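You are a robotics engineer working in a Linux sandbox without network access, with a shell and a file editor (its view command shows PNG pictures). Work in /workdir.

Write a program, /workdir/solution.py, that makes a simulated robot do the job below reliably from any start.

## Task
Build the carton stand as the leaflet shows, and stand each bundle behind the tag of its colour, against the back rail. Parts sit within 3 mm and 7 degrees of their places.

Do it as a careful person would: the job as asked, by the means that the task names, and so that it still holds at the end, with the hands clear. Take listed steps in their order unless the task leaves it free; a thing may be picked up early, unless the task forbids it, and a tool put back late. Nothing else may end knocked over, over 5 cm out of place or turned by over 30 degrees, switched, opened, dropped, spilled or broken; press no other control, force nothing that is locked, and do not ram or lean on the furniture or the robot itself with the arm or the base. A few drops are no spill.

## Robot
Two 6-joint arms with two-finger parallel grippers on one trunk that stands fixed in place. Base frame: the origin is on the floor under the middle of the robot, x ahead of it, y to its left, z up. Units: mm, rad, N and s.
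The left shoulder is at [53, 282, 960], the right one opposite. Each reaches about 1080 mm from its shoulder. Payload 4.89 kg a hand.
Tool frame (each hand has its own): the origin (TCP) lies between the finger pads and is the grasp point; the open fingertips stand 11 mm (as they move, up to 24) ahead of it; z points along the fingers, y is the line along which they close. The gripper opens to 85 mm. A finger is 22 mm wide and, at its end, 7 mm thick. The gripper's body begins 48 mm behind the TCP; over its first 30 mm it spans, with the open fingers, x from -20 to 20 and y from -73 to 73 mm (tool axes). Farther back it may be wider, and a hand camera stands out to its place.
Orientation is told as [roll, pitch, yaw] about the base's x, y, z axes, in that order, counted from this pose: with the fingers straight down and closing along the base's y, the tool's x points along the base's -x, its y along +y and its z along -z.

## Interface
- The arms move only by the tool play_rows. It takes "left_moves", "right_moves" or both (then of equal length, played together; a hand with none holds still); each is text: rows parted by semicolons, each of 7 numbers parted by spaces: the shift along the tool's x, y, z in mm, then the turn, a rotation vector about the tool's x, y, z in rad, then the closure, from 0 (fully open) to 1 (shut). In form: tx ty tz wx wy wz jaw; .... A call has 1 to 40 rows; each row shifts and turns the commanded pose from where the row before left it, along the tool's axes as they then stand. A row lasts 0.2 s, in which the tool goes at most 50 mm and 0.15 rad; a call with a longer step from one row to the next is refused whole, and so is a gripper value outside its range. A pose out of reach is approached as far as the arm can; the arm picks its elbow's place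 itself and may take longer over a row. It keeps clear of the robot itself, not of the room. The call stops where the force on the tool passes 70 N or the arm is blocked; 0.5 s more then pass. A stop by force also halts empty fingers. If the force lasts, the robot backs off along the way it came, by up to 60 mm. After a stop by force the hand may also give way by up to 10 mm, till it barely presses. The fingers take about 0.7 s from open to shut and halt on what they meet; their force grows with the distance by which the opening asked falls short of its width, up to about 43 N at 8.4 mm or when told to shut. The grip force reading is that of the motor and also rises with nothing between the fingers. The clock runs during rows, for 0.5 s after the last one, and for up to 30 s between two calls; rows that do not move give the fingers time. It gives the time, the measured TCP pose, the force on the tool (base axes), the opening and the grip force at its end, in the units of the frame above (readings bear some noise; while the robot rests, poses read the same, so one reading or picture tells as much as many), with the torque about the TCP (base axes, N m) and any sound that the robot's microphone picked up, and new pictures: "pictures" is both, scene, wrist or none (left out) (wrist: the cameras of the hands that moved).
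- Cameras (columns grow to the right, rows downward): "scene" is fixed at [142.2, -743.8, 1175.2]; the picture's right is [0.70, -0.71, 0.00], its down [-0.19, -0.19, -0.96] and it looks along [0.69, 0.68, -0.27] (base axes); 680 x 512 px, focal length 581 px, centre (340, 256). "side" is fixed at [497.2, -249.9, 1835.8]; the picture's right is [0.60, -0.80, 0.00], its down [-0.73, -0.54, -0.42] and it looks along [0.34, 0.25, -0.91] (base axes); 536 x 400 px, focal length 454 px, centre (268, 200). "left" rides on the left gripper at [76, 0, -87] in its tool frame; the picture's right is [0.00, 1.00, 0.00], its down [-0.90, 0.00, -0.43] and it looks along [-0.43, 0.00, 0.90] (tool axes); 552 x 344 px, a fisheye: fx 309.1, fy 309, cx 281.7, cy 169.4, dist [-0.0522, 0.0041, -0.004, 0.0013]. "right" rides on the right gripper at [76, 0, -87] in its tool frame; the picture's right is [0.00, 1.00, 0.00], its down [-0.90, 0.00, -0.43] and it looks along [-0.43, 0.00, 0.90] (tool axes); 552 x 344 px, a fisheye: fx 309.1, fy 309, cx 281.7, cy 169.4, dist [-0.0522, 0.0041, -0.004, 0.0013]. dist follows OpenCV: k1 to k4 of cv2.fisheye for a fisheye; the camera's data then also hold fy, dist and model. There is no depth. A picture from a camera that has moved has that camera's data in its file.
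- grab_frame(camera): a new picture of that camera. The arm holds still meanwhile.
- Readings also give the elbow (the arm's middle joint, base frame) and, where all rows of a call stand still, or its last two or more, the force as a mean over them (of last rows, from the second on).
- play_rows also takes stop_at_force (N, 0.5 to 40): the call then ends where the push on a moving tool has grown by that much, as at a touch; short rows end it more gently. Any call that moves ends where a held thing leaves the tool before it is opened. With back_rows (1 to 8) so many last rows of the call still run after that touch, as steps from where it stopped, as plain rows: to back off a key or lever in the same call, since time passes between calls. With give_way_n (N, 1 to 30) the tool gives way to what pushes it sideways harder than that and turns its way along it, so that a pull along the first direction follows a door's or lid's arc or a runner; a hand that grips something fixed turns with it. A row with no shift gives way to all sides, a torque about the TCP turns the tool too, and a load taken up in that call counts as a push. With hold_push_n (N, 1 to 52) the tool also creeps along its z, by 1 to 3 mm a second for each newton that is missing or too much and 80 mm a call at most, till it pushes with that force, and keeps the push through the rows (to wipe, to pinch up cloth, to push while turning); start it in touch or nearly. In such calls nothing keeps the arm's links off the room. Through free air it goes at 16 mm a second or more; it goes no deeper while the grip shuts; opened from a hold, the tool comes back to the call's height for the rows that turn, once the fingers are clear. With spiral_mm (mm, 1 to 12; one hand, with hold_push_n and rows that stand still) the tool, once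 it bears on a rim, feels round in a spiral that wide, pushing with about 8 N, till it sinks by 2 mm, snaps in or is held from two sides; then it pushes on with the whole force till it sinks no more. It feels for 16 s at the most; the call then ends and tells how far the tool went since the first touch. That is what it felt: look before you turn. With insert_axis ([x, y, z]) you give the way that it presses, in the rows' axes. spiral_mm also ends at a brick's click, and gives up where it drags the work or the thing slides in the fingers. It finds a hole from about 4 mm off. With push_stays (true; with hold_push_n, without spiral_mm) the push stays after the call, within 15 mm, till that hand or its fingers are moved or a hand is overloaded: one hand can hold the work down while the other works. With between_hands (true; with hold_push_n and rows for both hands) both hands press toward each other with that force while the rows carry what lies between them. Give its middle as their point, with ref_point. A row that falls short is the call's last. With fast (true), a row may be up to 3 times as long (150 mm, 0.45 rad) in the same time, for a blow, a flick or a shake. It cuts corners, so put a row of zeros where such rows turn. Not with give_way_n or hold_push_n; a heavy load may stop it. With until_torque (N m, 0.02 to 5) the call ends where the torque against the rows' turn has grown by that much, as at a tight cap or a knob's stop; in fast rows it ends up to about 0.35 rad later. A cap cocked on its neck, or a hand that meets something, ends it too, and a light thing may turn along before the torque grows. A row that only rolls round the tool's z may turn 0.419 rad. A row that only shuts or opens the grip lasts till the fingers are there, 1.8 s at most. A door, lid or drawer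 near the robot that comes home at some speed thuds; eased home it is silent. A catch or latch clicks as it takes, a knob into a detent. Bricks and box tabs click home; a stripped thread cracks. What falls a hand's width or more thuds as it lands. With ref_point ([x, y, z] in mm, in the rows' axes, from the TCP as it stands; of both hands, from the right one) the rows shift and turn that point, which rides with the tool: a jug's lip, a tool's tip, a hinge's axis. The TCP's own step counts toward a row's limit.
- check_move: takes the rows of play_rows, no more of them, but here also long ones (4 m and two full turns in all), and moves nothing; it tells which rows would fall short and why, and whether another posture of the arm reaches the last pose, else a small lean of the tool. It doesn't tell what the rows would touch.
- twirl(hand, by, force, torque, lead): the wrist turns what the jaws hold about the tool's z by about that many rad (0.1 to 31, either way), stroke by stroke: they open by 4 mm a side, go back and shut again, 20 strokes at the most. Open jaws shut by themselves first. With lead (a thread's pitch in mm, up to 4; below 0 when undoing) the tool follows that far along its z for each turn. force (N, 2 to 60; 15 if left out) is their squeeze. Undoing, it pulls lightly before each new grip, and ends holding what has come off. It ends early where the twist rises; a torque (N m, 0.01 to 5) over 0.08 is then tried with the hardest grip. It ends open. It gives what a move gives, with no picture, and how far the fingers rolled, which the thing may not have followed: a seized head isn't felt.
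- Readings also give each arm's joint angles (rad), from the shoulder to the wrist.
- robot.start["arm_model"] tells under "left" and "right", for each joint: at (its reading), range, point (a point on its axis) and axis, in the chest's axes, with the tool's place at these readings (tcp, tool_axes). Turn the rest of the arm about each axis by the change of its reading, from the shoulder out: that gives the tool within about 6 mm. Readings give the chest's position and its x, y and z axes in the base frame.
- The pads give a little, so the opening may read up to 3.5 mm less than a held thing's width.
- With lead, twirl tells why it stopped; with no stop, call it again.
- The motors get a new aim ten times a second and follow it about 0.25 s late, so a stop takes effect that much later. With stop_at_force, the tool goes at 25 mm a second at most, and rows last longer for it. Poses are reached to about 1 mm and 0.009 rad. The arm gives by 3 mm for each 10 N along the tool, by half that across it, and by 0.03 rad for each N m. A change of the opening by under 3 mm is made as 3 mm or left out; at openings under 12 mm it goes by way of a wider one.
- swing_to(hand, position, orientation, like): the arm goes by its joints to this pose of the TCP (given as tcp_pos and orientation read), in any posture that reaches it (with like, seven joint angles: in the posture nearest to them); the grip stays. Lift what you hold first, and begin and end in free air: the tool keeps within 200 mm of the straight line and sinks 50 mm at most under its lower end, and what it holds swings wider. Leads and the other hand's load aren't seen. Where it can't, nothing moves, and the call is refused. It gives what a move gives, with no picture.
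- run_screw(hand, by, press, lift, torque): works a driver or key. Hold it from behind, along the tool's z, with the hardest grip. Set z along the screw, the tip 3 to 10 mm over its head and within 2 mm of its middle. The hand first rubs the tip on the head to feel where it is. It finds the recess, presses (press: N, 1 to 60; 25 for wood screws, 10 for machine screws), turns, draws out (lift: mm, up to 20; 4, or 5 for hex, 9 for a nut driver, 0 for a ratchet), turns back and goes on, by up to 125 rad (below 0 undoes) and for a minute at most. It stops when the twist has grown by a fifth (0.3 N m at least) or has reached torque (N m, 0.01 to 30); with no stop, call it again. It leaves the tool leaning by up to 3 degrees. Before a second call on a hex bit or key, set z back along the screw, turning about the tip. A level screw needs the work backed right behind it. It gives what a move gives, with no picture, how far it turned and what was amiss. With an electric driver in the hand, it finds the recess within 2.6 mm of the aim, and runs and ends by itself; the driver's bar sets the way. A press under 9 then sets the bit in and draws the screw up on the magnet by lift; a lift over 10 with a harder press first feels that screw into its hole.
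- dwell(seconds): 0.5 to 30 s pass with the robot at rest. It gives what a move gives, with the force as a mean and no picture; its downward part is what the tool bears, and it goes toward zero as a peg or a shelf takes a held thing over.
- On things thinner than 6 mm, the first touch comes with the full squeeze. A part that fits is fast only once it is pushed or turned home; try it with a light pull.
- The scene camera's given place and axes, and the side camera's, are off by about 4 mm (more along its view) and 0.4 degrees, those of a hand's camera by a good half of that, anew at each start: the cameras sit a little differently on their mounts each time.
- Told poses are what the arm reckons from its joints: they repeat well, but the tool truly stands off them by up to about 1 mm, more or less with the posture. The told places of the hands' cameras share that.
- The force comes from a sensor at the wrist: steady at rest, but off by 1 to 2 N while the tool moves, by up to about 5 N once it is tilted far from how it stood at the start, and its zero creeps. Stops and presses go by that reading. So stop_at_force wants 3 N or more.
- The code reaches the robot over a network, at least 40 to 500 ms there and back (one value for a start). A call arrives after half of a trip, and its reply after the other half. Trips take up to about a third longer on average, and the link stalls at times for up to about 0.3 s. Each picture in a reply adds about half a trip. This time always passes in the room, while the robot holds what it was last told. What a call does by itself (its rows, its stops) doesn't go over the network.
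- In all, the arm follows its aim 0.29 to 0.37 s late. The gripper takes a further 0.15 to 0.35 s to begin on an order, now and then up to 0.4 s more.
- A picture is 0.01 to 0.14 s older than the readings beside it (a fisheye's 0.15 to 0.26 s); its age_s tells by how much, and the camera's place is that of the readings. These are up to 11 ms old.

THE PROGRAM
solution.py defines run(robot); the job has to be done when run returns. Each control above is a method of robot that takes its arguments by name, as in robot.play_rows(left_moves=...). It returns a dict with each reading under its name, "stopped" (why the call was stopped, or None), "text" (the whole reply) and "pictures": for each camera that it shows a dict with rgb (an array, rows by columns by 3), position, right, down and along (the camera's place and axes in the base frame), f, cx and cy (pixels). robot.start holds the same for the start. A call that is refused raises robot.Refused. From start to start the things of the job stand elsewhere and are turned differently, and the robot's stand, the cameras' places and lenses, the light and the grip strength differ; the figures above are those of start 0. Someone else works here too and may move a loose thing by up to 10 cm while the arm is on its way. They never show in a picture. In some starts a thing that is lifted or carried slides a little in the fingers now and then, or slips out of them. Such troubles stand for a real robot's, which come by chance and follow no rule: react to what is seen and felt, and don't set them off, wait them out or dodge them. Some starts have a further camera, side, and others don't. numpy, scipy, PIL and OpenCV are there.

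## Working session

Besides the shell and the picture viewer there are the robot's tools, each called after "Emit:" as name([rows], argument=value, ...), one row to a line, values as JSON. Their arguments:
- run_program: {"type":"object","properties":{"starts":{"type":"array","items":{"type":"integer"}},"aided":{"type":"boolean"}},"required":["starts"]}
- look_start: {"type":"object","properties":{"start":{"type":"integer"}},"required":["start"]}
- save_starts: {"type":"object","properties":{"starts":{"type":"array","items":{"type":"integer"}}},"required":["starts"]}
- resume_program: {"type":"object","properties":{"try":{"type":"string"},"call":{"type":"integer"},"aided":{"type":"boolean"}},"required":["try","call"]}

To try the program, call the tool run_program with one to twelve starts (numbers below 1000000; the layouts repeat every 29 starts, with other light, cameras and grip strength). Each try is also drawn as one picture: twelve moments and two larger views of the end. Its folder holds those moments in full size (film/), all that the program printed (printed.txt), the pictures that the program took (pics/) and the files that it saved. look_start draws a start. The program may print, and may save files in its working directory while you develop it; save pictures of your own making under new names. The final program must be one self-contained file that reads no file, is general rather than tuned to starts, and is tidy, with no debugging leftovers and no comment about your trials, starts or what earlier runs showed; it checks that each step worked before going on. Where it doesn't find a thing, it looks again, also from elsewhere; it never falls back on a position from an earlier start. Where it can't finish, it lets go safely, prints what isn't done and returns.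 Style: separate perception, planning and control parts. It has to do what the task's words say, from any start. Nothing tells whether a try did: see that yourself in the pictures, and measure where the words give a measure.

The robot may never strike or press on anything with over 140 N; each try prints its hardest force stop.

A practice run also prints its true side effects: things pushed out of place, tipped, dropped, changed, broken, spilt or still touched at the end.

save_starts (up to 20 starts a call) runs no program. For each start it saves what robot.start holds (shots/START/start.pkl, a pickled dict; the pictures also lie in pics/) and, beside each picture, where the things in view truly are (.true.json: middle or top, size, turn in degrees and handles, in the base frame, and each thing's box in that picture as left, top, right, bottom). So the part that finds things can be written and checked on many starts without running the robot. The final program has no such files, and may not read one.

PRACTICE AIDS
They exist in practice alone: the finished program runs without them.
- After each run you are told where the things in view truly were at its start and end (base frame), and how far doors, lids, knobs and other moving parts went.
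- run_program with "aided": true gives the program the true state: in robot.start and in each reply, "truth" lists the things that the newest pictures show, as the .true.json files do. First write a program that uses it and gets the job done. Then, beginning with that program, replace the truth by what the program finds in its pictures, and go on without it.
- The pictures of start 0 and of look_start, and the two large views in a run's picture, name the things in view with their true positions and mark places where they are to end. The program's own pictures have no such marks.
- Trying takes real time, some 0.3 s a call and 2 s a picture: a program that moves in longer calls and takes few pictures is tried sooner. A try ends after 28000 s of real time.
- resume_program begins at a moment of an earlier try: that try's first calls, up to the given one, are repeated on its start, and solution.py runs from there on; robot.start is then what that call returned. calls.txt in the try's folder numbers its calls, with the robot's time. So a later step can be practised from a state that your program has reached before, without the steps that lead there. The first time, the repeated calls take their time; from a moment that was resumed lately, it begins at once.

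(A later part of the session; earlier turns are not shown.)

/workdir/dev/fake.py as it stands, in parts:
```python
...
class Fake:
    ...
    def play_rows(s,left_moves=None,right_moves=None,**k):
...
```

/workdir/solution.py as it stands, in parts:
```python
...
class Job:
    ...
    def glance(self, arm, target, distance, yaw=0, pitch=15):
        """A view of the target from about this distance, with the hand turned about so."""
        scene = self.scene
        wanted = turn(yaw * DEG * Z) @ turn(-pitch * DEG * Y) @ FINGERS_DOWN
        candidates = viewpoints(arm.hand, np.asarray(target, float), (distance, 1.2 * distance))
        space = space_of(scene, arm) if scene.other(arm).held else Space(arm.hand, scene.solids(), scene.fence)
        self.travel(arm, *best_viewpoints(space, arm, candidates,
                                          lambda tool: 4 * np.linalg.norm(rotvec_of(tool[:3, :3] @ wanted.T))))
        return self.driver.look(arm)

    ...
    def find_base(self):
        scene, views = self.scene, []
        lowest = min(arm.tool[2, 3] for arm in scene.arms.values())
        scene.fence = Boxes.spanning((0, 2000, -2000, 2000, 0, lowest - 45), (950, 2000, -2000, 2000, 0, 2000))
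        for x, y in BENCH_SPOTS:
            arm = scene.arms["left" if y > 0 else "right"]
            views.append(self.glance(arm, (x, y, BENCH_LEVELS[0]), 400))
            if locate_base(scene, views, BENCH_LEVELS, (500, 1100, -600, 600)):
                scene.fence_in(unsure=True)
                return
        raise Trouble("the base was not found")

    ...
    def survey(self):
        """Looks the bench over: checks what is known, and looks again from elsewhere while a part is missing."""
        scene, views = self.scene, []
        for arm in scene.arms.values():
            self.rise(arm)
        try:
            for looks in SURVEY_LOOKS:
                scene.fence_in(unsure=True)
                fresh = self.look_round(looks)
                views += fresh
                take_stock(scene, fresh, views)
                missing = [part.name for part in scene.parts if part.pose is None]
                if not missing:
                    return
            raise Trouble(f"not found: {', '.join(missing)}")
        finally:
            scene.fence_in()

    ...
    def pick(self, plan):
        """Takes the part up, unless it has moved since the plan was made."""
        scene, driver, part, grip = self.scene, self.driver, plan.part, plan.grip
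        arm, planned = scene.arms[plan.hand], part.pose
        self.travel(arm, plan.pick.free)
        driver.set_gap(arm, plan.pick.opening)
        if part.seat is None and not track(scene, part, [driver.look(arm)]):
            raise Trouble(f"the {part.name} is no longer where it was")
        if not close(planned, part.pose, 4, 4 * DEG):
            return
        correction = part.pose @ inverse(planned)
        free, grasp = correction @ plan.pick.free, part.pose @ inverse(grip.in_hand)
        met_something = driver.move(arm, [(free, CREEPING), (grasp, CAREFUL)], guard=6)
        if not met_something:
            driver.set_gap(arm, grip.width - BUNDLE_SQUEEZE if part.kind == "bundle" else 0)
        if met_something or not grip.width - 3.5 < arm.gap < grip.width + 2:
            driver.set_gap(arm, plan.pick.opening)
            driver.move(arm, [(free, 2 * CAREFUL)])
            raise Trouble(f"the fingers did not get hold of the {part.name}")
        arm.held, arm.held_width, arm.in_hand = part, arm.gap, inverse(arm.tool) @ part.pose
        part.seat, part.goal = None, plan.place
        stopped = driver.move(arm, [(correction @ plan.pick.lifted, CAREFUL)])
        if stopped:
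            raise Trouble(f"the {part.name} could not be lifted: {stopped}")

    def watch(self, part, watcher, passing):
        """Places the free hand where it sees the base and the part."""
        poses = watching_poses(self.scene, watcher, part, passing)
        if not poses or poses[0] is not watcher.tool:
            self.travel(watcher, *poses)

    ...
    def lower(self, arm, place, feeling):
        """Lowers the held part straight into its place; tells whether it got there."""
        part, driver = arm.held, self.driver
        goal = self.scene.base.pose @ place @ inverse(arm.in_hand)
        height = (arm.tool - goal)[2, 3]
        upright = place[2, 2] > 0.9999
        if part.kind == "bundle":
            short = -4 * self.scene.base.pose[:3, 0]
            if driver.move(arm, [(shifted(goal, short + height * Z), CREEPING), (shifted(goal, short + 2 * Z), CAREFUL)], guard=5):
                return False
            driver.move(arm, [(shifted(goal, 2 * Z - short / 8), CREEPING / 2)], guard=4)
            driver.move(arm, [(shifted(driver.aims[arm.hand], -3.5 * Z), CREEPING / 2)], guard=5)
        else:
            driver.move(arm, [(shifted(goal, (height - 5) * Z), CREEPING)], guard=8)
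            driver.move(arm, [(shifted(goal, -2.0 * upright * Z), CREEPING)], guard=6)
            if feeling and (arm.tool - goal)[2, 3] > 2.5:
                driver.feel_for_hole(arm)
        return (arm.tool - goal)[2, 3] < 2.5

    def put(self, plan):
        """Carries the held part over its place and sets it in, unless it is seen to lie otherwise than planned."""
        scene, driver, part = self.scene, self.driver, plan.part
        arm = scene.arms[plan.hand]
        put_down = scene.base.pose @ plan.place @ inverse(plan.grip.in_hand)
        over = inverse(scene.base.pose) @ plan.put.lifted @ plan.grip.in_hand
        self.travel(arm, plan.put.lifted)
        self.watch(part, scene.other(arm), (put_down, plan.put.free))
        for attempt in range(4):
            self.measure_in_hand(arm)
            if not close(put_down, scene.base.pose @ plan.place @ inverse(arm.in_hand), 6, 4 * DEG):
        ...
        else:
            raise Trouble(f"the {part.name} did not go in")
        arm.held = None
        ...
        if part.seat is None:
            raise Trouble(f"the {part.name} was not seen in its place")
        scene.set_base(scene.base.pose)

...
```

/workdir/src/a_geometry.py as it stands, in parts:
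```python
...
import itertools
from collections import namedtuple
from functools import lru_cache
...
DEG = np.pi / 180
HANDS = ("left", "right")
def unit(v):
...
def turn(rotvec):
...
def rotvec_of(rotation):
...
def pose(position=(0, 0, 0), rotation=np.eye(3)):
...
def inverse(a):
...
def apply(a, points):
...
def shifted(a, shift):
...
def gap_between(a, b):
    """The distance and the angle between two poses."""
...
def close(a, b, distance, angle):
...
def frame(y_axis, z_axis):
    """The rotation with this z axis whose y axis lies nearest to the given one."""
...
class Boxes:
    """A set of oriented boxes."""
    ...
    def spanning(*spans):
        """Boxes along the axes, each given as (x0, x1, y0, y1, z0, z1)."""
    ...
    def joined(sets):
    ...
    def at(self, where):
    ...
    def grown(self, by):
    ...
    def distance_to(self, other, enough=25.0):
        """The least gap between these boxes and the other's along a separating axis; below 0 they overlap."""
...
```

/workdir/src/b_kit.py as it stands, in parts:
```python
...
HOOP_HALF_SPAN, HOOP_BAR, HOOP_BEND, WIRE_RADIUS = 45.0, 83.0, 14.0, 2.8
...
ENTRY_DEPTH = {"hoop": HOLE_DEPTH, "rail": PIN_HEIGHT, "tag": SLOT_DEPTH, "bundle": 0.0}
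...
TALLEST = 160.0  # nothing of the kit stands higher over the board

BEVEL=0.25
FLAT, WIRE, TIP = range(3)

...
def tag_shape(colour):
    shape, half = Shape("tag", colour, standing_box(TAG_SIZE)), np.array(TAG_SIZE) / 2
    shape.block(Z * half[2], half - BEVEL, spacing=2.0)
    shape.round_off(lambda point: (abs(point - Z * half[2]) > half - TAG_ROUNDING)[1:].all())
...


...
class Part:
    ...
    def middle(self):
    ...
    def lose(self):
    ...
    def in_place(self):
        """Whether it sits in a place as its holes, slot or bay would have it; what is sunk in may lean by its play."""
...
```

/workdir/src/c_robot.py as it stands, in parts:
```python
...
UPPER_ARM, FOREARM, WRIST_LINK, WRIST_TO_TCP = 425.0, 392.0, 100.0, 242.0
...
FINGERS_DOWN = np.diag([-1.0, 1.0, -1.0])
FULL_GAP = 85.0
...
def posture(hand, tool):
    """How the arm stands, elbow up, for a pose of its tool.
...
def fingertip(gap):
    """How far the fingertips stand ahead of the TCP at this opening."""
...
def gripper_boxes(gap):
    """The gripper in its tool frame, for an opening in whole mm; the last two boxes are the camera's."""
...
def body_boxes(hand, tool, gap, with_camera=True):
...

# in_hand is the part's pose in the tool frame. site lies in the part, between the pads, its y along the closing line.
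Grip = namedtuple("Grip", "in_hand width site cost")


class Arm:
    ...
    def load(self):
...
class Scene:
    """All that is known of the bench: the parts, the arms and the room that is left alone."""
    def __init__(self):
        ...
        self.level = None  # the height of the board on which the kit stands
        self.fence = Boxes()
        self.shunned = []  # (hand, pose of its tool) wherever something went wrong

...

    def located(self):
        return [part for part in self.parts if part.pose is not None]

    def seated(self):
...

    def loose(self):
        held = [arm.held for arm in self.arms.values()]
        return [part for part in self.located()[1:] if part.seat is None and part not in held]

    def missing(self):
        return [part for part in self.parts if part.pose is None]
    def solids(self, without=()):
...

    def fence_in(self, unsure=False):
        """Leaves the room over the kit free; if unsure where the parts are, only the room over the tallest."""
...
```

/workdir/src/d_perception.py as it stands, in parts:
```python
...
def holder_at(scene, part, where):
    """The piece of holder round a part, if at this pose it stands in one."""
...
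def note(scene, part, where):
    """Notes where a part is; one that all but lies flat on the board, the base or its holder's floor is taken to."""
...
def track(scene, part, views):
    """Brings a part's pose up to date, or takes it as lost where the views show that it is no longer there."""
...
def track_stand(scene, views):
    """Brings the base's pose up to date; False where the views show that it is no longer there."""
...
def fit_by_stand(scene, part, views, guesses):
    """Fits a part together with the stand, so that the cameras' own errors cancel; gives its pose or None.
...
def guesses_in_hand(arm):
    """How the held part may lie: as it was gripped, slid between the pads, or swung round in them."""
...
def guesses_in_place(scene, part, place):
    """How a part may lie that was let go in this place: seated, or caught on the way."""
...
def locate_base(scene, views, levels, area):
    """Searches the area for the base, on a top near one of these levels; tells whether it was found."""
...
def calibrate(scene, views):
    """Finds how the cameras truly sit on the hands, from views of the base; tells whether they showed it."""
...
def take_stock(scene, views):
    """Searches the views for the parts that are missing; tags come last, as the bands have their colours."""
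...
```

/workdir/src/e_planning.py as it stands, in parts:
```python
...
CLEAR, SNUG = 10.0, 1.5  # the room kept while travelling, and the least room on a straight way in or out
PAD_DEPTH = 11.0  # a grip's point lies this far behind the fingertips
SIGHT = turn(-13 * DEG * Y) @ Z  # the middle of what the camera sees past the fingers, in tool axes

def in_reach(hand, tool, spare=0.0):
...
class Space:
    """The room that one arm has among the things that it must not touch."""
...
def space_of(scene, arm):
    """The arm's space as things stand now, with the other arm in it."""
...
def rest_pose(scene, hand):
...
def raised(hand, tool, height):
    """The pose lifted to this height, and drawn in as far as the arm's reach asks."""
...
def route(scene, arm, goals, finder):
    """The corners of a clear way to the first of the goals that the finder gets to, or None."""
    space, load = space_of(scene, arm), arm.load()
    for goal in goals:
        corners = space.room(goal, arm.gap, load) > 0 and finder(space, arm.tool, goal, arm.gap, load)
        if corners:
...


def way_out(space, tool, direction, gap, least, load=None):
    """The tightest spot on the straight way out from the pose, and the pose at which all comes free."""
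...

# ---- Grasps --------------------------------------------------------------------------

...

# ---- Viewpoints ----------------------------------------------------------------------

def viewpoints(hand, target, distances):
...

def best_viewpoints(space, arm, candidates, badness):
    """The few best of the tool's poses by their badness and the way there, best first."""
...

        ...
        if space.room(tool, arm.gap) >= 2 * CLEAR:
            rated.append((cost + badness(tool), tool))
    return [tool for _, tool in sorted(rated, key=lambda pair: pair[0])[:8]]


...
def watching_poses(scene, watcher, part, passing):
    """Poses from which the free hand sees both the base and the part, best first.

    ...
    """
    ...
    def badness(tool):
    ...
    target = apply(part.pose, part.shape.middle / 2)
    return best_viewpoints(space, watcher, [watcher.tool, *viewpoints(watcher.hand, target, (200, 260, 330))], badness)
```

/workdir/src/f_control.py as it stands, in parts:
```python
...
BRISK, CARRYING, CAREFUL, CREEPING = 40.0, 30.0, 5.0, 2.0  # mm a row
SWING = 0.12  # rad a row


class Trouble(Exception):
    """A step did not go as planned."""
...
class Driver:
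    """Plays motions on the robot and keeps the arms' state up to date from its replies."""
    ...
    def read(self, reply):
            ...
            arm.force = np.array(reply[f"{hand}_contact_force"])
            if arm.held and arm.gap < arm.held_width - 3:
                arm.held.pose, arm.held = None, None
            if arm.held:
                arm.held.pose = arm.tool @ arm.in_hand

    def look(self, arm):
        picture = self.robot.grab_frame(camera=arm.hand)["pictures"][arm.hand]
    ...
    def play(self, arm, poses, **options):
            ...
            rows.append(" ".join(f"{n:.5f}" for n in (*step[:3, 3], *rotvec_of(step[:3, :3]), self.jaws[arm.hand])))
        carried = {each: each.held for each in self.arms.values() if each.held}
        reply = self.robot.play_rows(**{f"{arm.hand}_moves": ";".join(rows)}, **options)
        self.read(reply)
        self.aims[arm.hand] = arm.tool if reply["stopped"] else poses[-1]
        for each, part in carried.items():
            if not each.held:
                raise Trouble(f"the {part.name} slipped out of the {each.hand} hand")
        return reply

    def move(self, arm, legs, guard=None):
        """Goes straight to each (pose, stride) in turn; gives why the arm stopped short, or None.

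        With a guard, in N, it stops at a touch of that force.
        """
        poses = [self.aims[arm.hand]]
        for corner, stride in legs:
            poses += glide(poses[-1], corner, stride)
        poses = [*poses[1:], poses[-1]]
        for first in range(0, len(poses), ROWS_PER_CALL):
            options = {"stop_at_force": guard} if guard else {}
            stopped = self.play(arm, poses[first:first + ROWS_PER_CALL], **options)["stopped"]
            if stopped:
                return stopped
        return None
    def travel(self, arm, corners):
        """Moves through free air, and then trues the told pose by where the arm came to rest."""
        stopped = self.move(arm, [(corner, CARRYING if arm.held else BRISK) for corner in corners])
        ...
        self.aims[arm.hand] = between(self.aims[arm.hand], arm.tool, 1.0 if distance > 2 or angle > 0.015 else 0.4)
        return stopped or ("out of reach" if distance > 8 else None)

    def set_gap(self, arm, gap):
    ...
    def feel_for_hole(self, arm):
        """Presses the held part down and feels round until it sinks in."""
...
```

```bash
cd /workdir && python - <<'E'
p='src/b_kit.py';s=open(p).read()
s=s.replace("BEVEL=0.25\n","").replace("half - BEVEL","half")
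open(p,'w').write(s)

p='src/c_robot.py';s=open(p).read()
s=s.replace('''# in_hand is the part's pose in the tool frame. site lies in the part, between the pads, its y along the closing line.
Grip = namedtuple("Grip", "in_hand width site cost")
''','''# in_hand is the part's pose in the tool frame. site lies in the part, between the pads, its y along the closing
# line. A grip that skims is for a thin part that lies flat: the fingertips go down to what it lies on.
Grip = namedtuple("Grip", "in_hand width site skims cost")
''')
s=s.replace('''        self.fence = Boxes()
        self.shunned''','''        self.back = 0.0  # how far the kit reaches ahead; the leaflet stands behind it
        self.fence = Boxes()
        self.shunned''')
s=s.replace('''    def located(self):''','''    def holder_of(self, part):
        return next((arm for arm in self.arms.values() if arm.held is part), None)

    def located(self):''')
s=s.replace('''    def loose(self):
        held = [arm.held for arm in self.arms.values()]
        return [part for part in self.located()[1:] if part.seat is None and part not in held]

''','')
a=s.index('    def fence_in(')
s=s[:a]+'''    def shun(self, hand, tool):
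        self.shunned.append((hand, tool))

    def aversion(self, hand, tool):
        """A cost for a pose of the tool, by how often something went wrong close to it."""
        return 5 * sum(own == hand and close(tool, bad, 12, 8 * DEG) for own, bad in self.shunned)

    def fence_in(self, unsure=False):
        """Leaves the room over the kit free; if unsure where the parts are, only the room over the tallest."""
        level, sideways = self.level, self.solids().corners()[..., 1]
        self.back = max(self.back, *(part.boxes().corners()[..., 0].max() for part in self.located() if part.picked_at is None))
        ground = Boxes.spanning((0, 2000, -2000, 2000, 0, level + (TALLEST if unsure else 0)),
                                (0, 2000, sideways.max() + 90, 2000, 0, level + TALLEST),
                                (0, 2000, -2000, sideways.min() - 90, 0, level + TALLEST))
        leaflet = Boxes.spanning((0, 300, -2000, 2000, 0, 320)).at(pose((self.back + 25, 0, level), turn(25 * DEG * Y)))
        self.fence = Boxes.joined([ground, leaflet])


'''
open(p,'w').write(s)

p='src/e_planning.py';s=open(p).read()
s=s.replace('''PAD_DEPTH = 11.0  # a grip's point lies this far behind the fingertips
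''','''SLIDE = 4.0  # by so much a load may have slid in the fingers unseen
HANDS_APART = 12.0  # the least room between the two grippers
PAD_HALF = 11.0  # a grip's point lies this far from the pads' tips and sides
SKIM = 1.7  # the room between the fingertips and the level of a part's underside
''')
s=s.replace("space, load = space_of(scene, arm), arm.load()\n    for goal in goals:\n        corners = space.room(goal, arm.gap, load) > 0 and",
            "space, load = space_of(scene, arm), arm.load().grown(SLIDE)\n    for goal in goals:\n        corners = space.room(goal, arm.gap, load) > 0 and")
a,b=s.index('# ---- Grasps'),s.index('# ---- Viewpoints')
s=s[:a]+'''# ---- Grips ---------------------------------------------------------------------------

# The fingers come along down, close along axis and may reach as far as ahead past the point.
Site = namedtuple("Site", "point axis down width ahead cost")
GRIP_DEPTHS = {"tag": (9,), "rail": (7,), "bundle": (13, 7)}


def hoop_sites():
    """On the bar, best in its middle and from above, or else on a leg."""
    sites = [((x, 0, HOOP_BAR), rolled, X, -Z, (x / 15) ** 2 + min(abs(rolled), 45) / 8)
             for x in (0, 15, -15) for rolled in range(-120, 121, 15)]
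    sites += [((side * HOOP_HALF_SPAN, 0, z), rolled, Z, -side * X, 6)
              for side in (1, -1) for z in (20, 40, 56) for rolled in range(-120, 121, 30)]
    for point, rolled, wire, down, cost in sites:
        rolling = turn(rolled * DEG * wire)
        yield Site(np.array(point), rolling @ Y, rolling @ down, 6.0, np.inf, cost)
        if abs(rolled) >= 60:
            yield Site(np.array(point), rolling @ Y, rolling @ down, 6.0, WIRE_RADIUS - SKIM, cost + 4)


def block_sites(shape):
    """Across each side that is narrow enough, from each face; best across the narrowest, in the middle."""
    half = shape.boxes.halves[0]
    for (closing, coming, along), side in itertools.product(itertools.permutations(range(3)), (1, -1)):
        axis, down, aside, width = np.eye(3)[closing], side * np.eye(3)[coming], np.eye(3)[along], 2 * half[closing]
        steps = int(max(half[along] - PAD_HALF, 0) / 13)
        for step, (n, depth) in itertools.product(range(-steps, steps + 1), enumerate(GRIP_DEPTHS[shape.kind])):
            depth = min(depth, half[coming])
            cost = (step / (2 if shape.kind == "bundle" else 4)) ** 2 + 1.5 * n + 3 * (half[closing] > half.min())
            if width < FULL_GAP - 20:
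                yield Site(shape.middle + 13 * step * aside - (half[coming] - depth) * down, axis, down, width,
                           2 * half[coming] - depth - SKIM, cost + 3 * (down[2] > -1))


@lru_cache(maxsize=None)
def grips(shape):
    """Each site with the fingers at each slant, and the camera on either side of them."""
    found = []
    for site, slant in itertools.product(hoop_sites() if shape.wires else block_sites(shape), np.arange(-60, 61, 10) * DEG):
        pointing, skims = turn(slant * site.axis) @ site.down, site.ahead < 3
        too_deep = max(0, PAD_HALF * (np.cos(slant) + abs(np.sin(slant))) - site.ahead)
        position = site.point - (fingertip(site.width) - PAD_HALF) * pointing - too_deep * site.down
        found += [Grip(inverse(pose(position, frame(side * site.axis, pointing))), site.width,
                       pose(site.point, frame(site.axis, site.down)), skims, site.cost + 8 * skims * abs(slant))
                  for side in (1, -1)]
    return found


def tool_for(grip, where):
    """The tool's pose when it has this grip on a part at this pose."""
    return where @ inverse(grip.in_hand)


# ---- Moving one part -----------------------------------------------------------------

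# free is where the opened gripper is clear of the part, lifted where the held part is clear of all else.
Access = namedtuple("Access", "room opening free lifted")
Pick = namedtuple("Pick", "cost part hand grip access place")
Put = namedtuple("Put", "cost part hand grip access place drop_off")
Pass = namedtuple("Pass", "part hand grip access meeting release")

SLANTED_WAYS = [unit(np.array([np.cos(heading), np.sin(heading), rise]))
                for rise in (1.0, 0.25) for heading in np.arange(8) * np.pi / 4]


def approach(space, body, tool, width, least):
    """The roomiest opening and straight way with which the empty gripper gets round the body, or None."""
    beside, best = Space(space.hand, space.solids, body), None
    for margin, direction in itertools.product((9, 5.5, 3.5, 2.5), (-tool[:3, 2], Z)):
        if best is None or margin > best.room + 0.3:
            room, free = way_out(beside, tool, direction, width + 2 * margin, least)
            if free is not None and (best is None or room > best.room):
                best = Access(room, width + 2 * margin, free, tool)
    return best


def leaning_drop_offs(part, place):
    """Where the rail or a tag may be let go, each with a cost, if no arm can hold it upright in its place.

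    It leans, entered only as far as its play allows; let go, it slides home.
    """
    axes = {"rail": (Y,), "tag": (X, Y)}.get(part.kind, ())
    for lean, side, axis in itertools.product((4, 6, 8, 10, 12, 14), (1, -1), axes):
        entered = min(8.0, 0.8 / np.tan(lean * DEG)) * Z
        leaning = pose(entered / 2, turn(side * lean * DEG * axis)) @ pose(-entered / 2)
        yield shifted(place, ENTRY_DEPTH[part.kind] * Z - entered) @ leaning, lean


class Mover:
    """Plans the next move of one part, as things stand."""

    def __init__(self, scene, part):
        self.scene, self.part, self.holder = scene, part, scene.holder_of(part)
        self.spaces = {hand: Space(hand, scene.solids(without=[part]), scene.fence) for hand in HANDS}
        self.neighbours = Boxes.joined(other.boxes() for other in scene.located() if other not in (part, scene.base))

    def strain(self, hand, tool):
        """A cost for how awkward a pose is for the arm."""
        if tool[2, 2] > -0.35 or not in_reach(hand, tool, spare=0 if self.holder else 4):
            return np.inf
        stand = posture(hand, tool)
        return (4 * (1 + tool[2, 2]) + max(0, stand.stretch - 780) / 30 + (stand.roll / np.pi) ** 2
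                + self.scene.aversion(hand, tool))

    def holds(self, where):
        """The (cost, hand, grip) that reach the part at this pose, cheapest first."""
        options = ((grip.cost + self.strain(hand, tool_for(grip, where)), hand, grip)
                   for grip in grips(self.part.shape) for hand in HANDS)
        return sorted((option for option in options if option[0] < np.inf), key=lambda option: option[0])

    def snags(self, body, shift):
        """Whether the part would catch on another as it is shifted."""
        gaps = [body.at(pose(share * shift)).distance_to(self.neighbours)
                for share in np.linspace(0, 1, int(np.linalg.norm(shift) / 3) + 2)]
        return min(gaps) < min(gaps[0], 0) - 2.5

    def access(self, hand, grip, where, ways=(Z,)):
        """How the gripper gets to and from the part at this pose, empty and holding it, or None."""
        space, tool, boxes = self.spaces[hand], tool_for(grip, where), self.part.shape.boxes
        least = -SNUG if self.holder and hand == self.holder.hand else -0.5 if grip.skims else SNUG
        for way in ways if space.room(tool, grip.width) >= least else ():
            room, lifted = way_out(space, tool, way, grip.width, least, boxes.at(grip.in_hand).grown(SLIDE))
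            if lifted is not None and not self.snags(boxes.at(where), (lifted - tool)[:3, 3]):
                empty = approach(space, boxes.at(where), tool, grip.width, least)
                return empty and empty._replace(room=min(room, empty.room), lifted=lifted)
        return None

    def pick(self, cost, hand, grip, place):
        sunk = self.part.seat is not None or holder_at(self.scene, self.part, self.part.pose)
        access = self.access(hand, grip, self.part.pose, [Z] if sunk else [Z, *SLANTED_WAYS])
        return access and Pick(cost + 12 / max(access.room, 1), self.part, hand, grip, access, place)

    def put(self, cost, hand, grip, place, drop_off):
        where = self.scene.base.pose @ drop_off
        if self.part.shape.boxes.at(where).distance_to(self.neighbours) < -2.5:
            return None
        access = self.access(hand, grip, where)
        return access and Put(cost + 12 / max(access.room, 1), self.part, hand, grip, access, place, drop_off)

    def direct(self, drop_offs):
        """The best Pick, or Put for a part in hand, by which one hand takes it to a (place, drop-off, cost); or None."""
        base, options, plans = self.scene.base.pose, [], []
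        holds = [(0, self.holder.hand, self.holder.grip)] if self.holder else self.holds(self.part.pose)
        for place, drop_off, extra in drop_offs:
            extra += gap_between(self.part.pose, base @ place)[1]
            options += [(cost + extra + self.strain(hand, tool_for(grip, base @ drop_off)), hand, grip, place, drop_off)
                        for cost, hand, grip in holds]
        for cost, hand, grip, place, drop_off in sorted(options, key=lambda option: option[0]):
            if cost == np.inf or len(plans) >= 12 or any(cost + 2.5 > plan.cost for plan in plans):
                break
            if self.holder or self.spaces[hand].room(tool_for(grip, self.part.pose), grip.width) > -SNUG:
                plan = self.put(cost, hand, grip, place, drop_off)
                plan = self.pick(plan.cost, hand, grip, place) if plan and not self.holder else plan
                plans += [plan] if plan else []
        return min(plans, key=lambda plan: plan.cost, default=None)

    def meeting(self, giver, taker):
        """The Pass between the hands and grips of these two plans, low over the base's near side; or None."""
        scene, boxes, pair = self.scene, self.part.shape.boxes, (giver, taker)
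        tools = [inverse(each.grip.in_hand) for each in pair]
        grippers = [gripper_boxes(round(each.grip.width + 11)).at(tool) for each, tool in zip(pair, tools)]
        if tools[0][:3, 2] @ tools[1][:3, 2] < -0.55 or grippers[0].distance_to(grippers[1]) < HANDS_APART + SNUG:
            return None
        leftward = np.subtract(*(apply(tool, -WRIST_TO_TCP * Z) for tool in tools)) * (1 if giver.hand == "left" else -1)
        level = FINGERS_DOWN @ frame(leftward, tools[0][:3, 2] + tools[1][:3, 2]).T
        options = []
        for back, height, yaw, pitch in itertools.product((50, 110, 190), (110, 160, 230), (0, 25, -25), (0, 20)):
            spot = (scene.base.pose[0, 3] - back, scene.base.pose[1, 3] / 2, scene.level + height)
            where = pose(spot, turn(yaw * DEG * Z) @ turn(-pitch * DEG * Y) @ level) @ pose(-self.part.shape.middle)
            options.append(((back + height) / 40 + sum(self.strain(each.hand, where @ tool) for each, tool in zip(pair, tools)), where))
        for cost, where in sorted(options, key=lambda option: option[0]):
            if cost == np.inf or self.spaces[giver.hand].room(where @ tools[0], giver.grip.width, boxes.at(giver.grip.in_hand)) < 2 * CLEAR:
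                continue
            ways = []
            for each, other in (pair, pair[::-1]):
                beside = body_boxes(other.hand, tool_for(other.grip, where), other.grip.width).grown(HANDS_APART / 2)
                space = Space(each.hand, self.spaces[each.hand].solids, beside)
                ways.append(approach(space, boxes.at(where), tool_for(each.grip, where), each.grip.width, 5))
            if all(ways):
                return Pass(self.part, taker.hand, taker.grip, ways[1], where, ways[0])
        return None

    def by_both_hands(self, places):
        """The Pick, or the Pass for a part in hand, by which it gets to a place through both hands; or None."""
        def first(count, plans):
            return list(itertools.islice(filter(None, plans), count))

        takers = [put for hand in HANDS for place in places for put in first(
            40 // len(places), (self.put(*hold, place, place) for hold in self.holds(self.scene.base.pose @ place) if hold[1] == hand))]
        if self.holder:
            givers = [Pick(0, self.part, self.holder.hand, self.holder.grip, None, None)]
        else:
            holds = self.holds(self.part.pose)
            givers = [pick for hand in HANDS for pick in first(50, (self.pick(*hold, None) for hold in holds if hold[1] == hand))]
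        pairs = [(giver, taker) for giver in givers for taker in takers if giver.hand != taker.hand]
        for giver, taker in sorted(pairs, key=lambda pair: pair[0].cost + pair[1].cost):
            plan = self.meeting(giver, taker)
            if plan:
                return plan if self.holder else giver._replace(place=taker.place)
        return None

    def plan(self, places):
        """The next move that takes the part toward one of the places, the first two rather than the rest; or None."""
        upright = [(place, place, 0) for place in places]
        leaning = [(place, *drop_off) for place in places for drop_off in leaning_drop_offs(self.part, place)]
        return self.direct(upright[:2]) or self.direct(upright[2:]) or self.direct(leaning) or self.by_both_hands(places)

    def plan_back(self):
        """The Put that returns the part in hand to where it was taken from, or None."""
        origin = inverse(self.scene.base.pose) @ self.part.picked_at
        return self.direct([(origin, origin, 0)])


def free_places(scene, part):
    """The places left for the part: first the one that it was meant for, or else the farthest."""
    taken = [other.seat for other in scene.seated() if other.kind == part.kind and other is not part]
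    places = [place for place in part.places if all(abs((place - seat)[1, 3]) > 20 for seat in taken)]
    if part.goal is None:
        return sorted(places, key=lambda place: -round(gap_between(scene.base.pose @ place, part.pose)[0]))
    return sorted(places, key=lambda place: round(abs((place - part.goal)[1, 3])))


def parts_due(scene):
    """The part in hand, or else the parts that the leaflet's next step still lacks; those that were handled come first."""
    held = [arm.held for arm in scene.arms.values() if arm.held]
    nearest_first = sorted(scene.hoops, key=lambda hoop: gap_between(hoop.pose, scene.base.pose)[0])
    for step in (held, nearest_first, [scene.rail], scene.tags, scene.bundles):
        due = [part for part in step if not part.in_place()]
        if due:
            return sorted(due, key=lambda part: part.picked_at is None)
    return []


def next_move(scene, due):
    """The move for the first of these parts that has one; a part in hand that has none goes back."""
    for part in due:
        mover = Mover(scene, part)
        plan = mover.plan(free_places(scene, part)) or (mover.holder and mover.plan_back())
        if plan:
            return plan
    return None


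'''+s[b:]
s=s.replace('''def best_viewpoints(space, arm, candidates, badness):''','''def best_viewpoints(scene, space, arm, candidates, badness):''')
s=s.replace("rated.append((cost + badness(tool), tool))","rated.append((cost + badness(tool) + scene.aversion(arm.hand, tool), tool))")
s=s.replace("return best_viewpoints(space, watcher,","return best_viewpoints(scene, space, watcher,")
s=s.rstrip('\n')+'\n\n\n'
open(p,'w').write(s)

p='src/f_control.py';s=open(p).read()
a,b=s.index("            if arm.held and arm.gap <"),s.index("    def look(self")
s=s[:a]+'''            if arm.held:
                arm.held.pose = arm.tool @ arm.grip.in_hand

'''+s[b:]
a,b=s.index("        carried = {each"),s.index("    def move(self")
s=s[:a]+'''        try:
            reply = self.robot.play_rows(**{f"{arm.hand}_moves": ";".join(rows)}, **options)
        except self.robot.Refused as refusal:
            raise Trouble(f"a move of the {arm.hand} arm was refused: {refusal}") from refusal
        passed = [arm.tool, *poses]
        self.read(reply)
        self.aims[arm.hand] = arm.tool if reply["stopped"] else poses[-1]
        for each in self.arms.values():
            self.check_hold(each, passed if each is arm else [each.tool])
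        return reply

    @staticmethod
    def check_hold(arm, passed):
        """Takes the part as lost if the fingers have closed on nothing; it fell a few rows before the arm stopped."""
        part = arm.held
        if part and arm.gap < arm.grip.width - PAD_GIVE:
            last = np.argmin([gap_between(tool, arm.tool)[0] for tool in passed])
            part.pose, arm.held = passed[max(0, last - 4)] @ arm.grip.in_hand, None
            part.lose()
            raise Trouble(f"the {part.name} slipped out of the {arm.hand} hand")

'''+s[b:]
s=s.replace('''SWING = 0.12  # rad a row
''','''SWING = 0.12  # rad a row
PAD_GIVE = 3.5  # the opening may read this much less than the width of what is held
''')
s=s.replace('''        """Moves through free air, and then trues the told pose by where the arm came to rest."""''',
'''        """Moves through free air and trues the told pose by where the arm came to rest; gives why it stopped short."""''')
s=s.replace('''        return stopped or ("out of reach" if distance > 8 else None)''','''        return stopped''')
s=s.rstrip('\n')+'\n\n\n'
open(p,'w').write(s)

p='src/d_perception.py';s=open(p).read()
s=s.rstrip('\n')+'''


def review(scene, views):
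    """Brings up to date all that is not in a hand; tells whether the base was seen."""
    x, y = scene.base.pose[:2, 3]
    if not (track_stand(scene, views) or locate_base(scene, views, [scene.level], (x - 160, x + 160, y - 160, y + 160))):
        return False
    for part in scene.located()[1:]:
        if not scene.holder_of(part):
            track(scene, part, views)
    return True


'''
open(p,'w').write(s)
E
cat > src/g_job.py <<'E'
# ======================================================================================
# The job
# ======================================================================================

BENCH_LEVELS = (760, 720, 800, 680, 840)  # the heights at which the board is looked for
BENCH_SPOTS = ((850, 0), (850, -300), (850, 300), (650, 0), (650, -400), (650, 400))
# Looks of the left hand, mirrored for the right: ahead and aside of a spot, and the hand's yaw and pitch.
CALIBRATION_LOOKS = ((0, 0, 0, 15), (0, 0, 90, 0), (0, 0, 0, 45), (0, 0, -90, 0), (0, 0, 150, -30))
SURVEY_LOOKS = (((-60, 40, 0, 15), (-30, 280, 0, 15), (-110, 280, 0, 30)),
                ((-130, 100, 30, 0), (-20, 240, 90, 0), (-60, 420, 0, 15)),
                ((40, 60, 0, 30), (-200, 200, 0, 0), (20, 400, -30, 30)))
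CLOSE_LOOKS = (((0, 0, 0, 30), (0, 0, -90, 15)),
               ((60, 60, 0, 15), (-60, 60, -60, 30)),
               ((0, 0, 90, 0), (-100, 0, 0, 0)))
SQUEEZE = 5.0  # mm by which the opening asked falls short of a wide part: a moderate grip
CAGE = 12.5  # an opening that lets a hoop settle but not tip over in its holes
MOST_MOVES, MOST_TROUBLES = 120, 14


class Job:
    def __init__(self, robot):
        self.scene = Scene()
        self.driver = Driver(robot, self.scene.arms)
        self.calibrated = False

    # ---- Getting about ----

    def way_for(self, arm, goals):
        """A way to the first of the goals that the arm can get to; the other arm makes room if need be."""
        scene, other = self.scene, self.scene.other(arm)
        corners = route(scene, arm, goals, plain_route)
        if corners is None and not other.held and scene.level is not None:
            self.park(other)
            corners = route(scene, arm, goals, plain_route)
        return corners or route(scene, arm, goals[:2], winding_route)

    def travel(self, arm, *goals, slack=8):
        """Takes the arm to within slack of one of the goals; it goes on where it stopped because its load slid."""
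        why = "it has no clear way"
        for _ in range(4):
            corners = self.way_for(arm, goals)
            if corners is None:
                break
            stopped = self.driver.travel(arm, corners)
            if not stopped and close(arm.tool, corners[-1], slack, slack * DEG / 2):
                return
            why, goals = stopped or "it fell short", [corners[-1]]
            if "left the tool" not in why:
                break
        for goal in goals[:2]:
            self.scene.shun(arm.hand, goal)
        raise Trouble(f"the {arm.hand} arm did not get there: {why}")

    def park(self, arm):
        goals = [rest_pose(self.scene, arm.hand)]
        corners = route(self.scene, arm, goals, plain_route) or route(self.scene, arm, goals, winding_route)
        if corners:
            self.driver.travel(arm, corners)

    def rise(self, arm):
        """Lifts the hand over the height of the tallest part."""
        heights = self.scene.level + TALLEST + np.array([50, 80, 110])
        if arm.tool[2, 3] < heights[0] - 10:
            self.travel(arm, *(raised(arm.hand, arm.tool, height) for height in heights), rest_pose(self.scene, arm.hand), slack=25)

    # ---- Looking ----

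    def glance(self, arm, target, distance, yaw=0, pitch=15):
        """A view of the target from about this distance, with the hand turned about so."""
        scene = self.scene
        wanted = turn(yaw * DEG * Z) @ turn(-pitch * DEG * Y) @ FINGERS_DOWN
        candidates = viewpoints(arm.hand, np.asarray(target, float), (distance, 1.2 * distance))
        space = space_of(scene, arm) if scene.other(arm).held else Space(arm.hand, scene.solids(), scene.fence)
        poses = best_viewpoints(scene, space, arm, candidates, lambda tool: 4 * np.linalg.norm(rotvec_of(tool[:3, :3] @ wanted.T)))
        if poses:
            self.travel(arm, *poses, slack=25)
        return self.driver.look(arm)

    def look_round(self, spot, looks):
        """The views of these looks round a spot of the bench, by each hand that is free."""
        views, centre = [], np.r_[spot[:2], self.scene.base.pose[2, 3]]
        for arm in sorted(self.scene.arms.values(), key=lambda arm: np.linalg.norm(arm.tool[:3, 3] - centre)):
            side = 1 if arm.hand == "left" else -1
            for ahead, aside, yaw, pitch in () if arm.held else looks:
                views.append(self.glance(arm, centre + [ahead, side * aside, 0], 290, side * yaw, pitch))
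        return views

    def look_both(self):
        return [self.driver.look(arm) for arm in self.scene.arms.values()]

    def find_base(self):
        scene, views = self.scene, []
        lowest = min(arm.tool[2, 3] for arm in scene.arms.values())
        scene.fence = Boxes.spanning((0, 2000, -2000, 2000, 0, lowest - 45), (950, 2000, -2000, 2000, 0, 2000))
        for x, y in BENCH_SPOTS:
            views.append(self.glance(scene.arms["left" if y > 0 else "right"], (x, y, BENCH_LEVELS[0]), 400))
            if locate_base(scene, views, BENCH_LEVELS, (500, 1100, -600, 600)):
                scene.fence_in(unsure=True)
                return
        raise Trouble("the base was not found")

    def true_cameras(self):
        self.find_base()
        self.calibrated = calibrate(self.scene, self.look_round(self.scene.base.middle(), CALIBRATION_LOOKS))
        if not self.calibrated:
            raise Trouble("the views of the base did not agree")

    def survey(self):
        """Looks the bench over: checks what is known, and looks again from elsewhere while a part is missing."""
        scene, views = self.scene, []
        for arm in scene.arms.values():
            self.rise(arm)
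        try:
            for looks, close_looks in zip(SURVEY_LOOKS, CLOSE_LOOKS):
                scene.fence_in(unsure=True)
                fresh = self.look_round(scene.base.middle(), looks)
                if not review(scene, fresh):
                    continue
                for spot in [part.lost_at for part in scene.missing() if part.lost_at is not None][:1]:
                    fresh += self.look_round(spot, close_looks)
                views += fresh
                take_stock(scene, views)
                if not scene.missing():
                    return
            raise Trouble(f"not found: {', '.join(part.name for part in scene.missing() or [scene.base])}")
        finally:
            scene.fence_in()

    def watch(self, part, watcher, passing):
        """Places the free hand where it sees the base and the part."""
        poses = watching_poses(self.scene, watcher, part, passing)
        if poses and poses[0] is not watcher.tool:
            self.travel(watcher, *poses, slack=25)

    def measure_in_hand(self, arm):
        """Finds how the held part truly lies in the hand, against the stand as both cameras see it."""
        scene, part = self.scene, arm.held
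        seen = fit_by_stand(scene, part, self.look_both(), guesses_in_hand(arm))
        if seen is None:
            scene.shun(scene.other(arm).hand, scene.other(arm).tool)
            raise Trouble(f"the {part.name} was not seen in the hand, over the stand")
        part.pose, arm.grip = seen, arm.grip._replace(in_hand=inverse(arm.tool) @ seen)

    # ---- Moving one part ----

    def grasp(self, arm, part, grip, opening, free):
        """Goes in from the free pose and closes the fingers on the part; backs out if they do not get hold of it."""
        driver, tool = self.driver, tool_for(grip, part.pose)
        if grip.skims:
            way_in = unit((tool - free)[:3, 3])
            driver.move(arm, [(free, CREEPING), (shifted(tool, -5 * way_in), CAREFUL), (tool, CREEPING / 2),
                              (shifted(tool, -4 * Z), CREEPING / 2)], guard=4)
        else:
            driver.move(arm, [(free, CREEPING), (tool, CAREFUL)], guard=6)
        if close(arm.tool, tool, 5 if grip.skims else 3, 3 * DEG):
            driver.set_gap(arm, grip.width - SQUEEZE if grip.width > 30 else 0)
            if -PAD_GIVE < arm.gap - grip.width < 2:
                return
        self.release(arm, opening, (free - tool)[:3, 3])
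        self.scene.shun(arm.hand, tool)
        raise Trouble(f"the fingers did not get hold of the {part.name}")

    def release(self, arm, opening, way_out):
        arm.held = None
        self.driver.set_gap(arm, opening)
        self.driver.move(arm, [(shifted(self.driver.aims[arm.hand], way_out), 2 * CAREFUL)])

    def pick(self, plan):
        """Takes the part up, unless it has moved since the plan was made."""
        scene, driver, part, access = self.scene, self.driver, plan.part, plan.access
        arm, planned = scene.arms[plan.hand], part.pose
        self.travel(arm, access.free)
        driver.set_gap(arm, access.opening)
        if part.seat is None:
            track(scene, part, [driver.look(arm)])
        if part.pose is None:
            raise Trouble(f"the {part.name} is no longer where it was")
        if not close(planned, part.pose, 4, 4 * DEG):
            return
        correction, tool = part.pose @ inverse(planned), tool_for(plan.grip, part.pose)
        self.grasp(arm, part, plan.grip, access.opening, correction @ access.free)
        arm.held, arm.grip = part, plan.grip
        part.picked_at, part.seat, part.goal = part.pose, None, plan.place
        stopped = driver.move(arm, [(correction @ access.lifted, CAREFUL)], guard=15)
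        if stopped and "left the tool" in stopped:
            stopped = driver.move(arm, [(correction @ access.lifted, CAREFUL)], guard=15)
        if stopped:
            driver.move(arm, [(tool, CAREFUL)], guard=8)
            self.release(arm, access.opening, (correction @ access.free - tool)[:3, 3])
            scene.shun(arm.hand, tool)
            raise Trouble(f"the {part.name} did not come free: {stopped}")

    def hand_over(self, plan):
        """Passes the held part to the other hand, unless it is seen to lie otherwise than planned."""
        part, taker = plan.part, self.scene.arms[plan.hand]
        giver = self.scene.other(taker)
        offering = tool_for(giver.grip, plan.meeting)
        self.travel(giver, offering)
        self.travel(taker, plan.access.free)
        self.driver.set_gap(taker, plan.access.opening)
        self.measure_in_hand(giver)
        if not close(plan.meeting, part.pose, 4, 5 * DEG):
            return
        self.grasp(taker, part, plan.grip, plan.access.opening, part.pose @ inverse(plan.meeting) @ plan.access.free)
        taker.held, taker.grip = part, plan.grip
        self.release(giver, plan.release.opening, (plan.release.free - offering)[:3, 3])

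    def lower(self, arm, plan, feeling):
        """Lowers the held part straight into its place; tells whether it got there."""
        driver, base = self.driver, self.scene.base
        goal = tool_for(arm.grip, base.pose @ plan.drop_off)
        height = (arm.tool - goal)[2, 3]
        if plan.part.kind == "bundle":
            short = -4 * base.pose[:3, 0]
            if driver.move(arm, [(shifted(goal, short + height * Z), CREEPING), (shifted(goal, short + 2 * Z), CAREFUL)], guard=5):
                return False
            driver.move(arm, [(shifted(goal, 2 * Z - short / 8), CREEPING / 2)], guard=4)
            driver.move(arm, [(shifted(driver.aims[arm.hand], -3.5 * Z), CREEPING / 2)], guard=5)
        else:
            driver.move(arm, [(shifted(goal, (height - 5) * Z), CREEPING)], guard=8)
            driver.move(arm, [(shifted(goal, -2.0 * (plan.drop_off is plan.place) * Z), CREEPING)], guard=6)
            if feeling and (arm.tool - goal)[2, 3] > 2.5:
                driver.feel_for_hole(arm)
        return (arm.tool - goal)[2, 3] < 2.5

    def put(self, plan):
        """Carries the held part over its place and sets it in, unless it is seen to lie otherwise than planned."""
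        scene, driver, part, access = self.scene, self.driver, plan.part, plan.access
        arm, base = scene.arms[plan.hand], scene.base
        put_down = tool_for(plan.grip, base.pose @ plan.drop_off)
        over = inverse(base.pose) @ access.lifted @ plan.grip.in_hand
        self.travel(arm, access.lifted)
        self.watch(part, scene.other(arm), (put_down, access.free))
        for attempt in range(4):
            self.measure_in_hand(arm)
            if not close(put_down, tool_for(arm.grip, base.pose @ plan.drop_off), 6, 4 * DEG):
                return
            if self.lower(arm, plan, feeling=attempt > 0):
                break
            driver.move(arm, [(tool_for(arm.grip, base.pose @ over), CAREFUL)])
        else:
            scene.shun(arm.hand, put_down)
            raise Trouble(f"the {part.name} did not go in")
        if part.kind == "hoop" and arm.grip.width < CAGE:
            driver.set_gap(arm, CAGE)
        self.release(arm, access.opening, (access.free - put_down)[:3, 3])
        seen = fit_by_stand(scene, part, self.look_both(), guesses_in_place(scene, part, plan.place))
        if seen is None:
            part.lose()
            raise Trouble(f"the {part.name} was not seen in its place")
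        note(scene, part, seen)

    # ---- The leaflet's steps ----

    def advance(self):
        """Makes the moves that the leaflet's steps ask for, in their order; tells whether there were any."""
        for count in range(MOST_MOVES):
            due = parts_due(self.scene)
            if not due:
                return count > 0
            plan = next_move(self.scene, due)
            if plan is None:
                raise Trouble(f"no hand can take the {due[0].name} to its place")
            {Pick: self.pick, Pass: self.hand_over, Put: self.put}[type(plan)](plan)
        raise Trouble("the parts do not stay in their places")

    def build(self):
        """Works until a look over the whole bench shows all in place; after any trouble it looks first."""
        for _ in range(MOST_TROUBLES):
            try:
                if not self.calibrated:
                    self.true_cameras()
                self.survey()
                if not self.advance():
                    return True
            except Trouble as trouble:
                print(f"Looking again: {trouble}.")
        return False

    def set_down(self, arm):
        """Lets go of the held part where it was taken from, or failing that on whatever is under it."""
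        plan = Mover(self.scene, arm.held).plan_back()
        with suppress(Trouble):
            if plan:
                self.put(plan)
        if arm.held:
            self.driver.move(arm, [(shifted(arm.tool, (self.scene.level - arm.tool[2, 3]) * Z), CAREFUL)], guard=5)
            self.release(arm, arm.grip.width + 10, 60 * Z)

    def withdraw(self):
        for arm in self.scene.arms.values():
            with suppress(Trouble):
                if arm.held:
                    self.set_down(arm)
        for arm in self.scene.arms.values() if self.scene.level else ():
            with suppress(Trouble):
                self.park(arm)


def run(robot):
    job = Job(robot)
    done = job.build()
    job.withdraw()
    undone = [part.name for part in job.scene.parts[1:] if not part.in_place()]
    if done:
        print("The stand is built, and each bundle stands behind its tag against the back rail.")
    else:
        print(f"Not done: {', '.join(undone) or 'the last look over the stand'}.")
E
sed -i 's/^from collections import namedtuple/from collections import namedtuple\nfrom contextlib import suppress/' src/a_geometry.py
```

```text
(no output)
```

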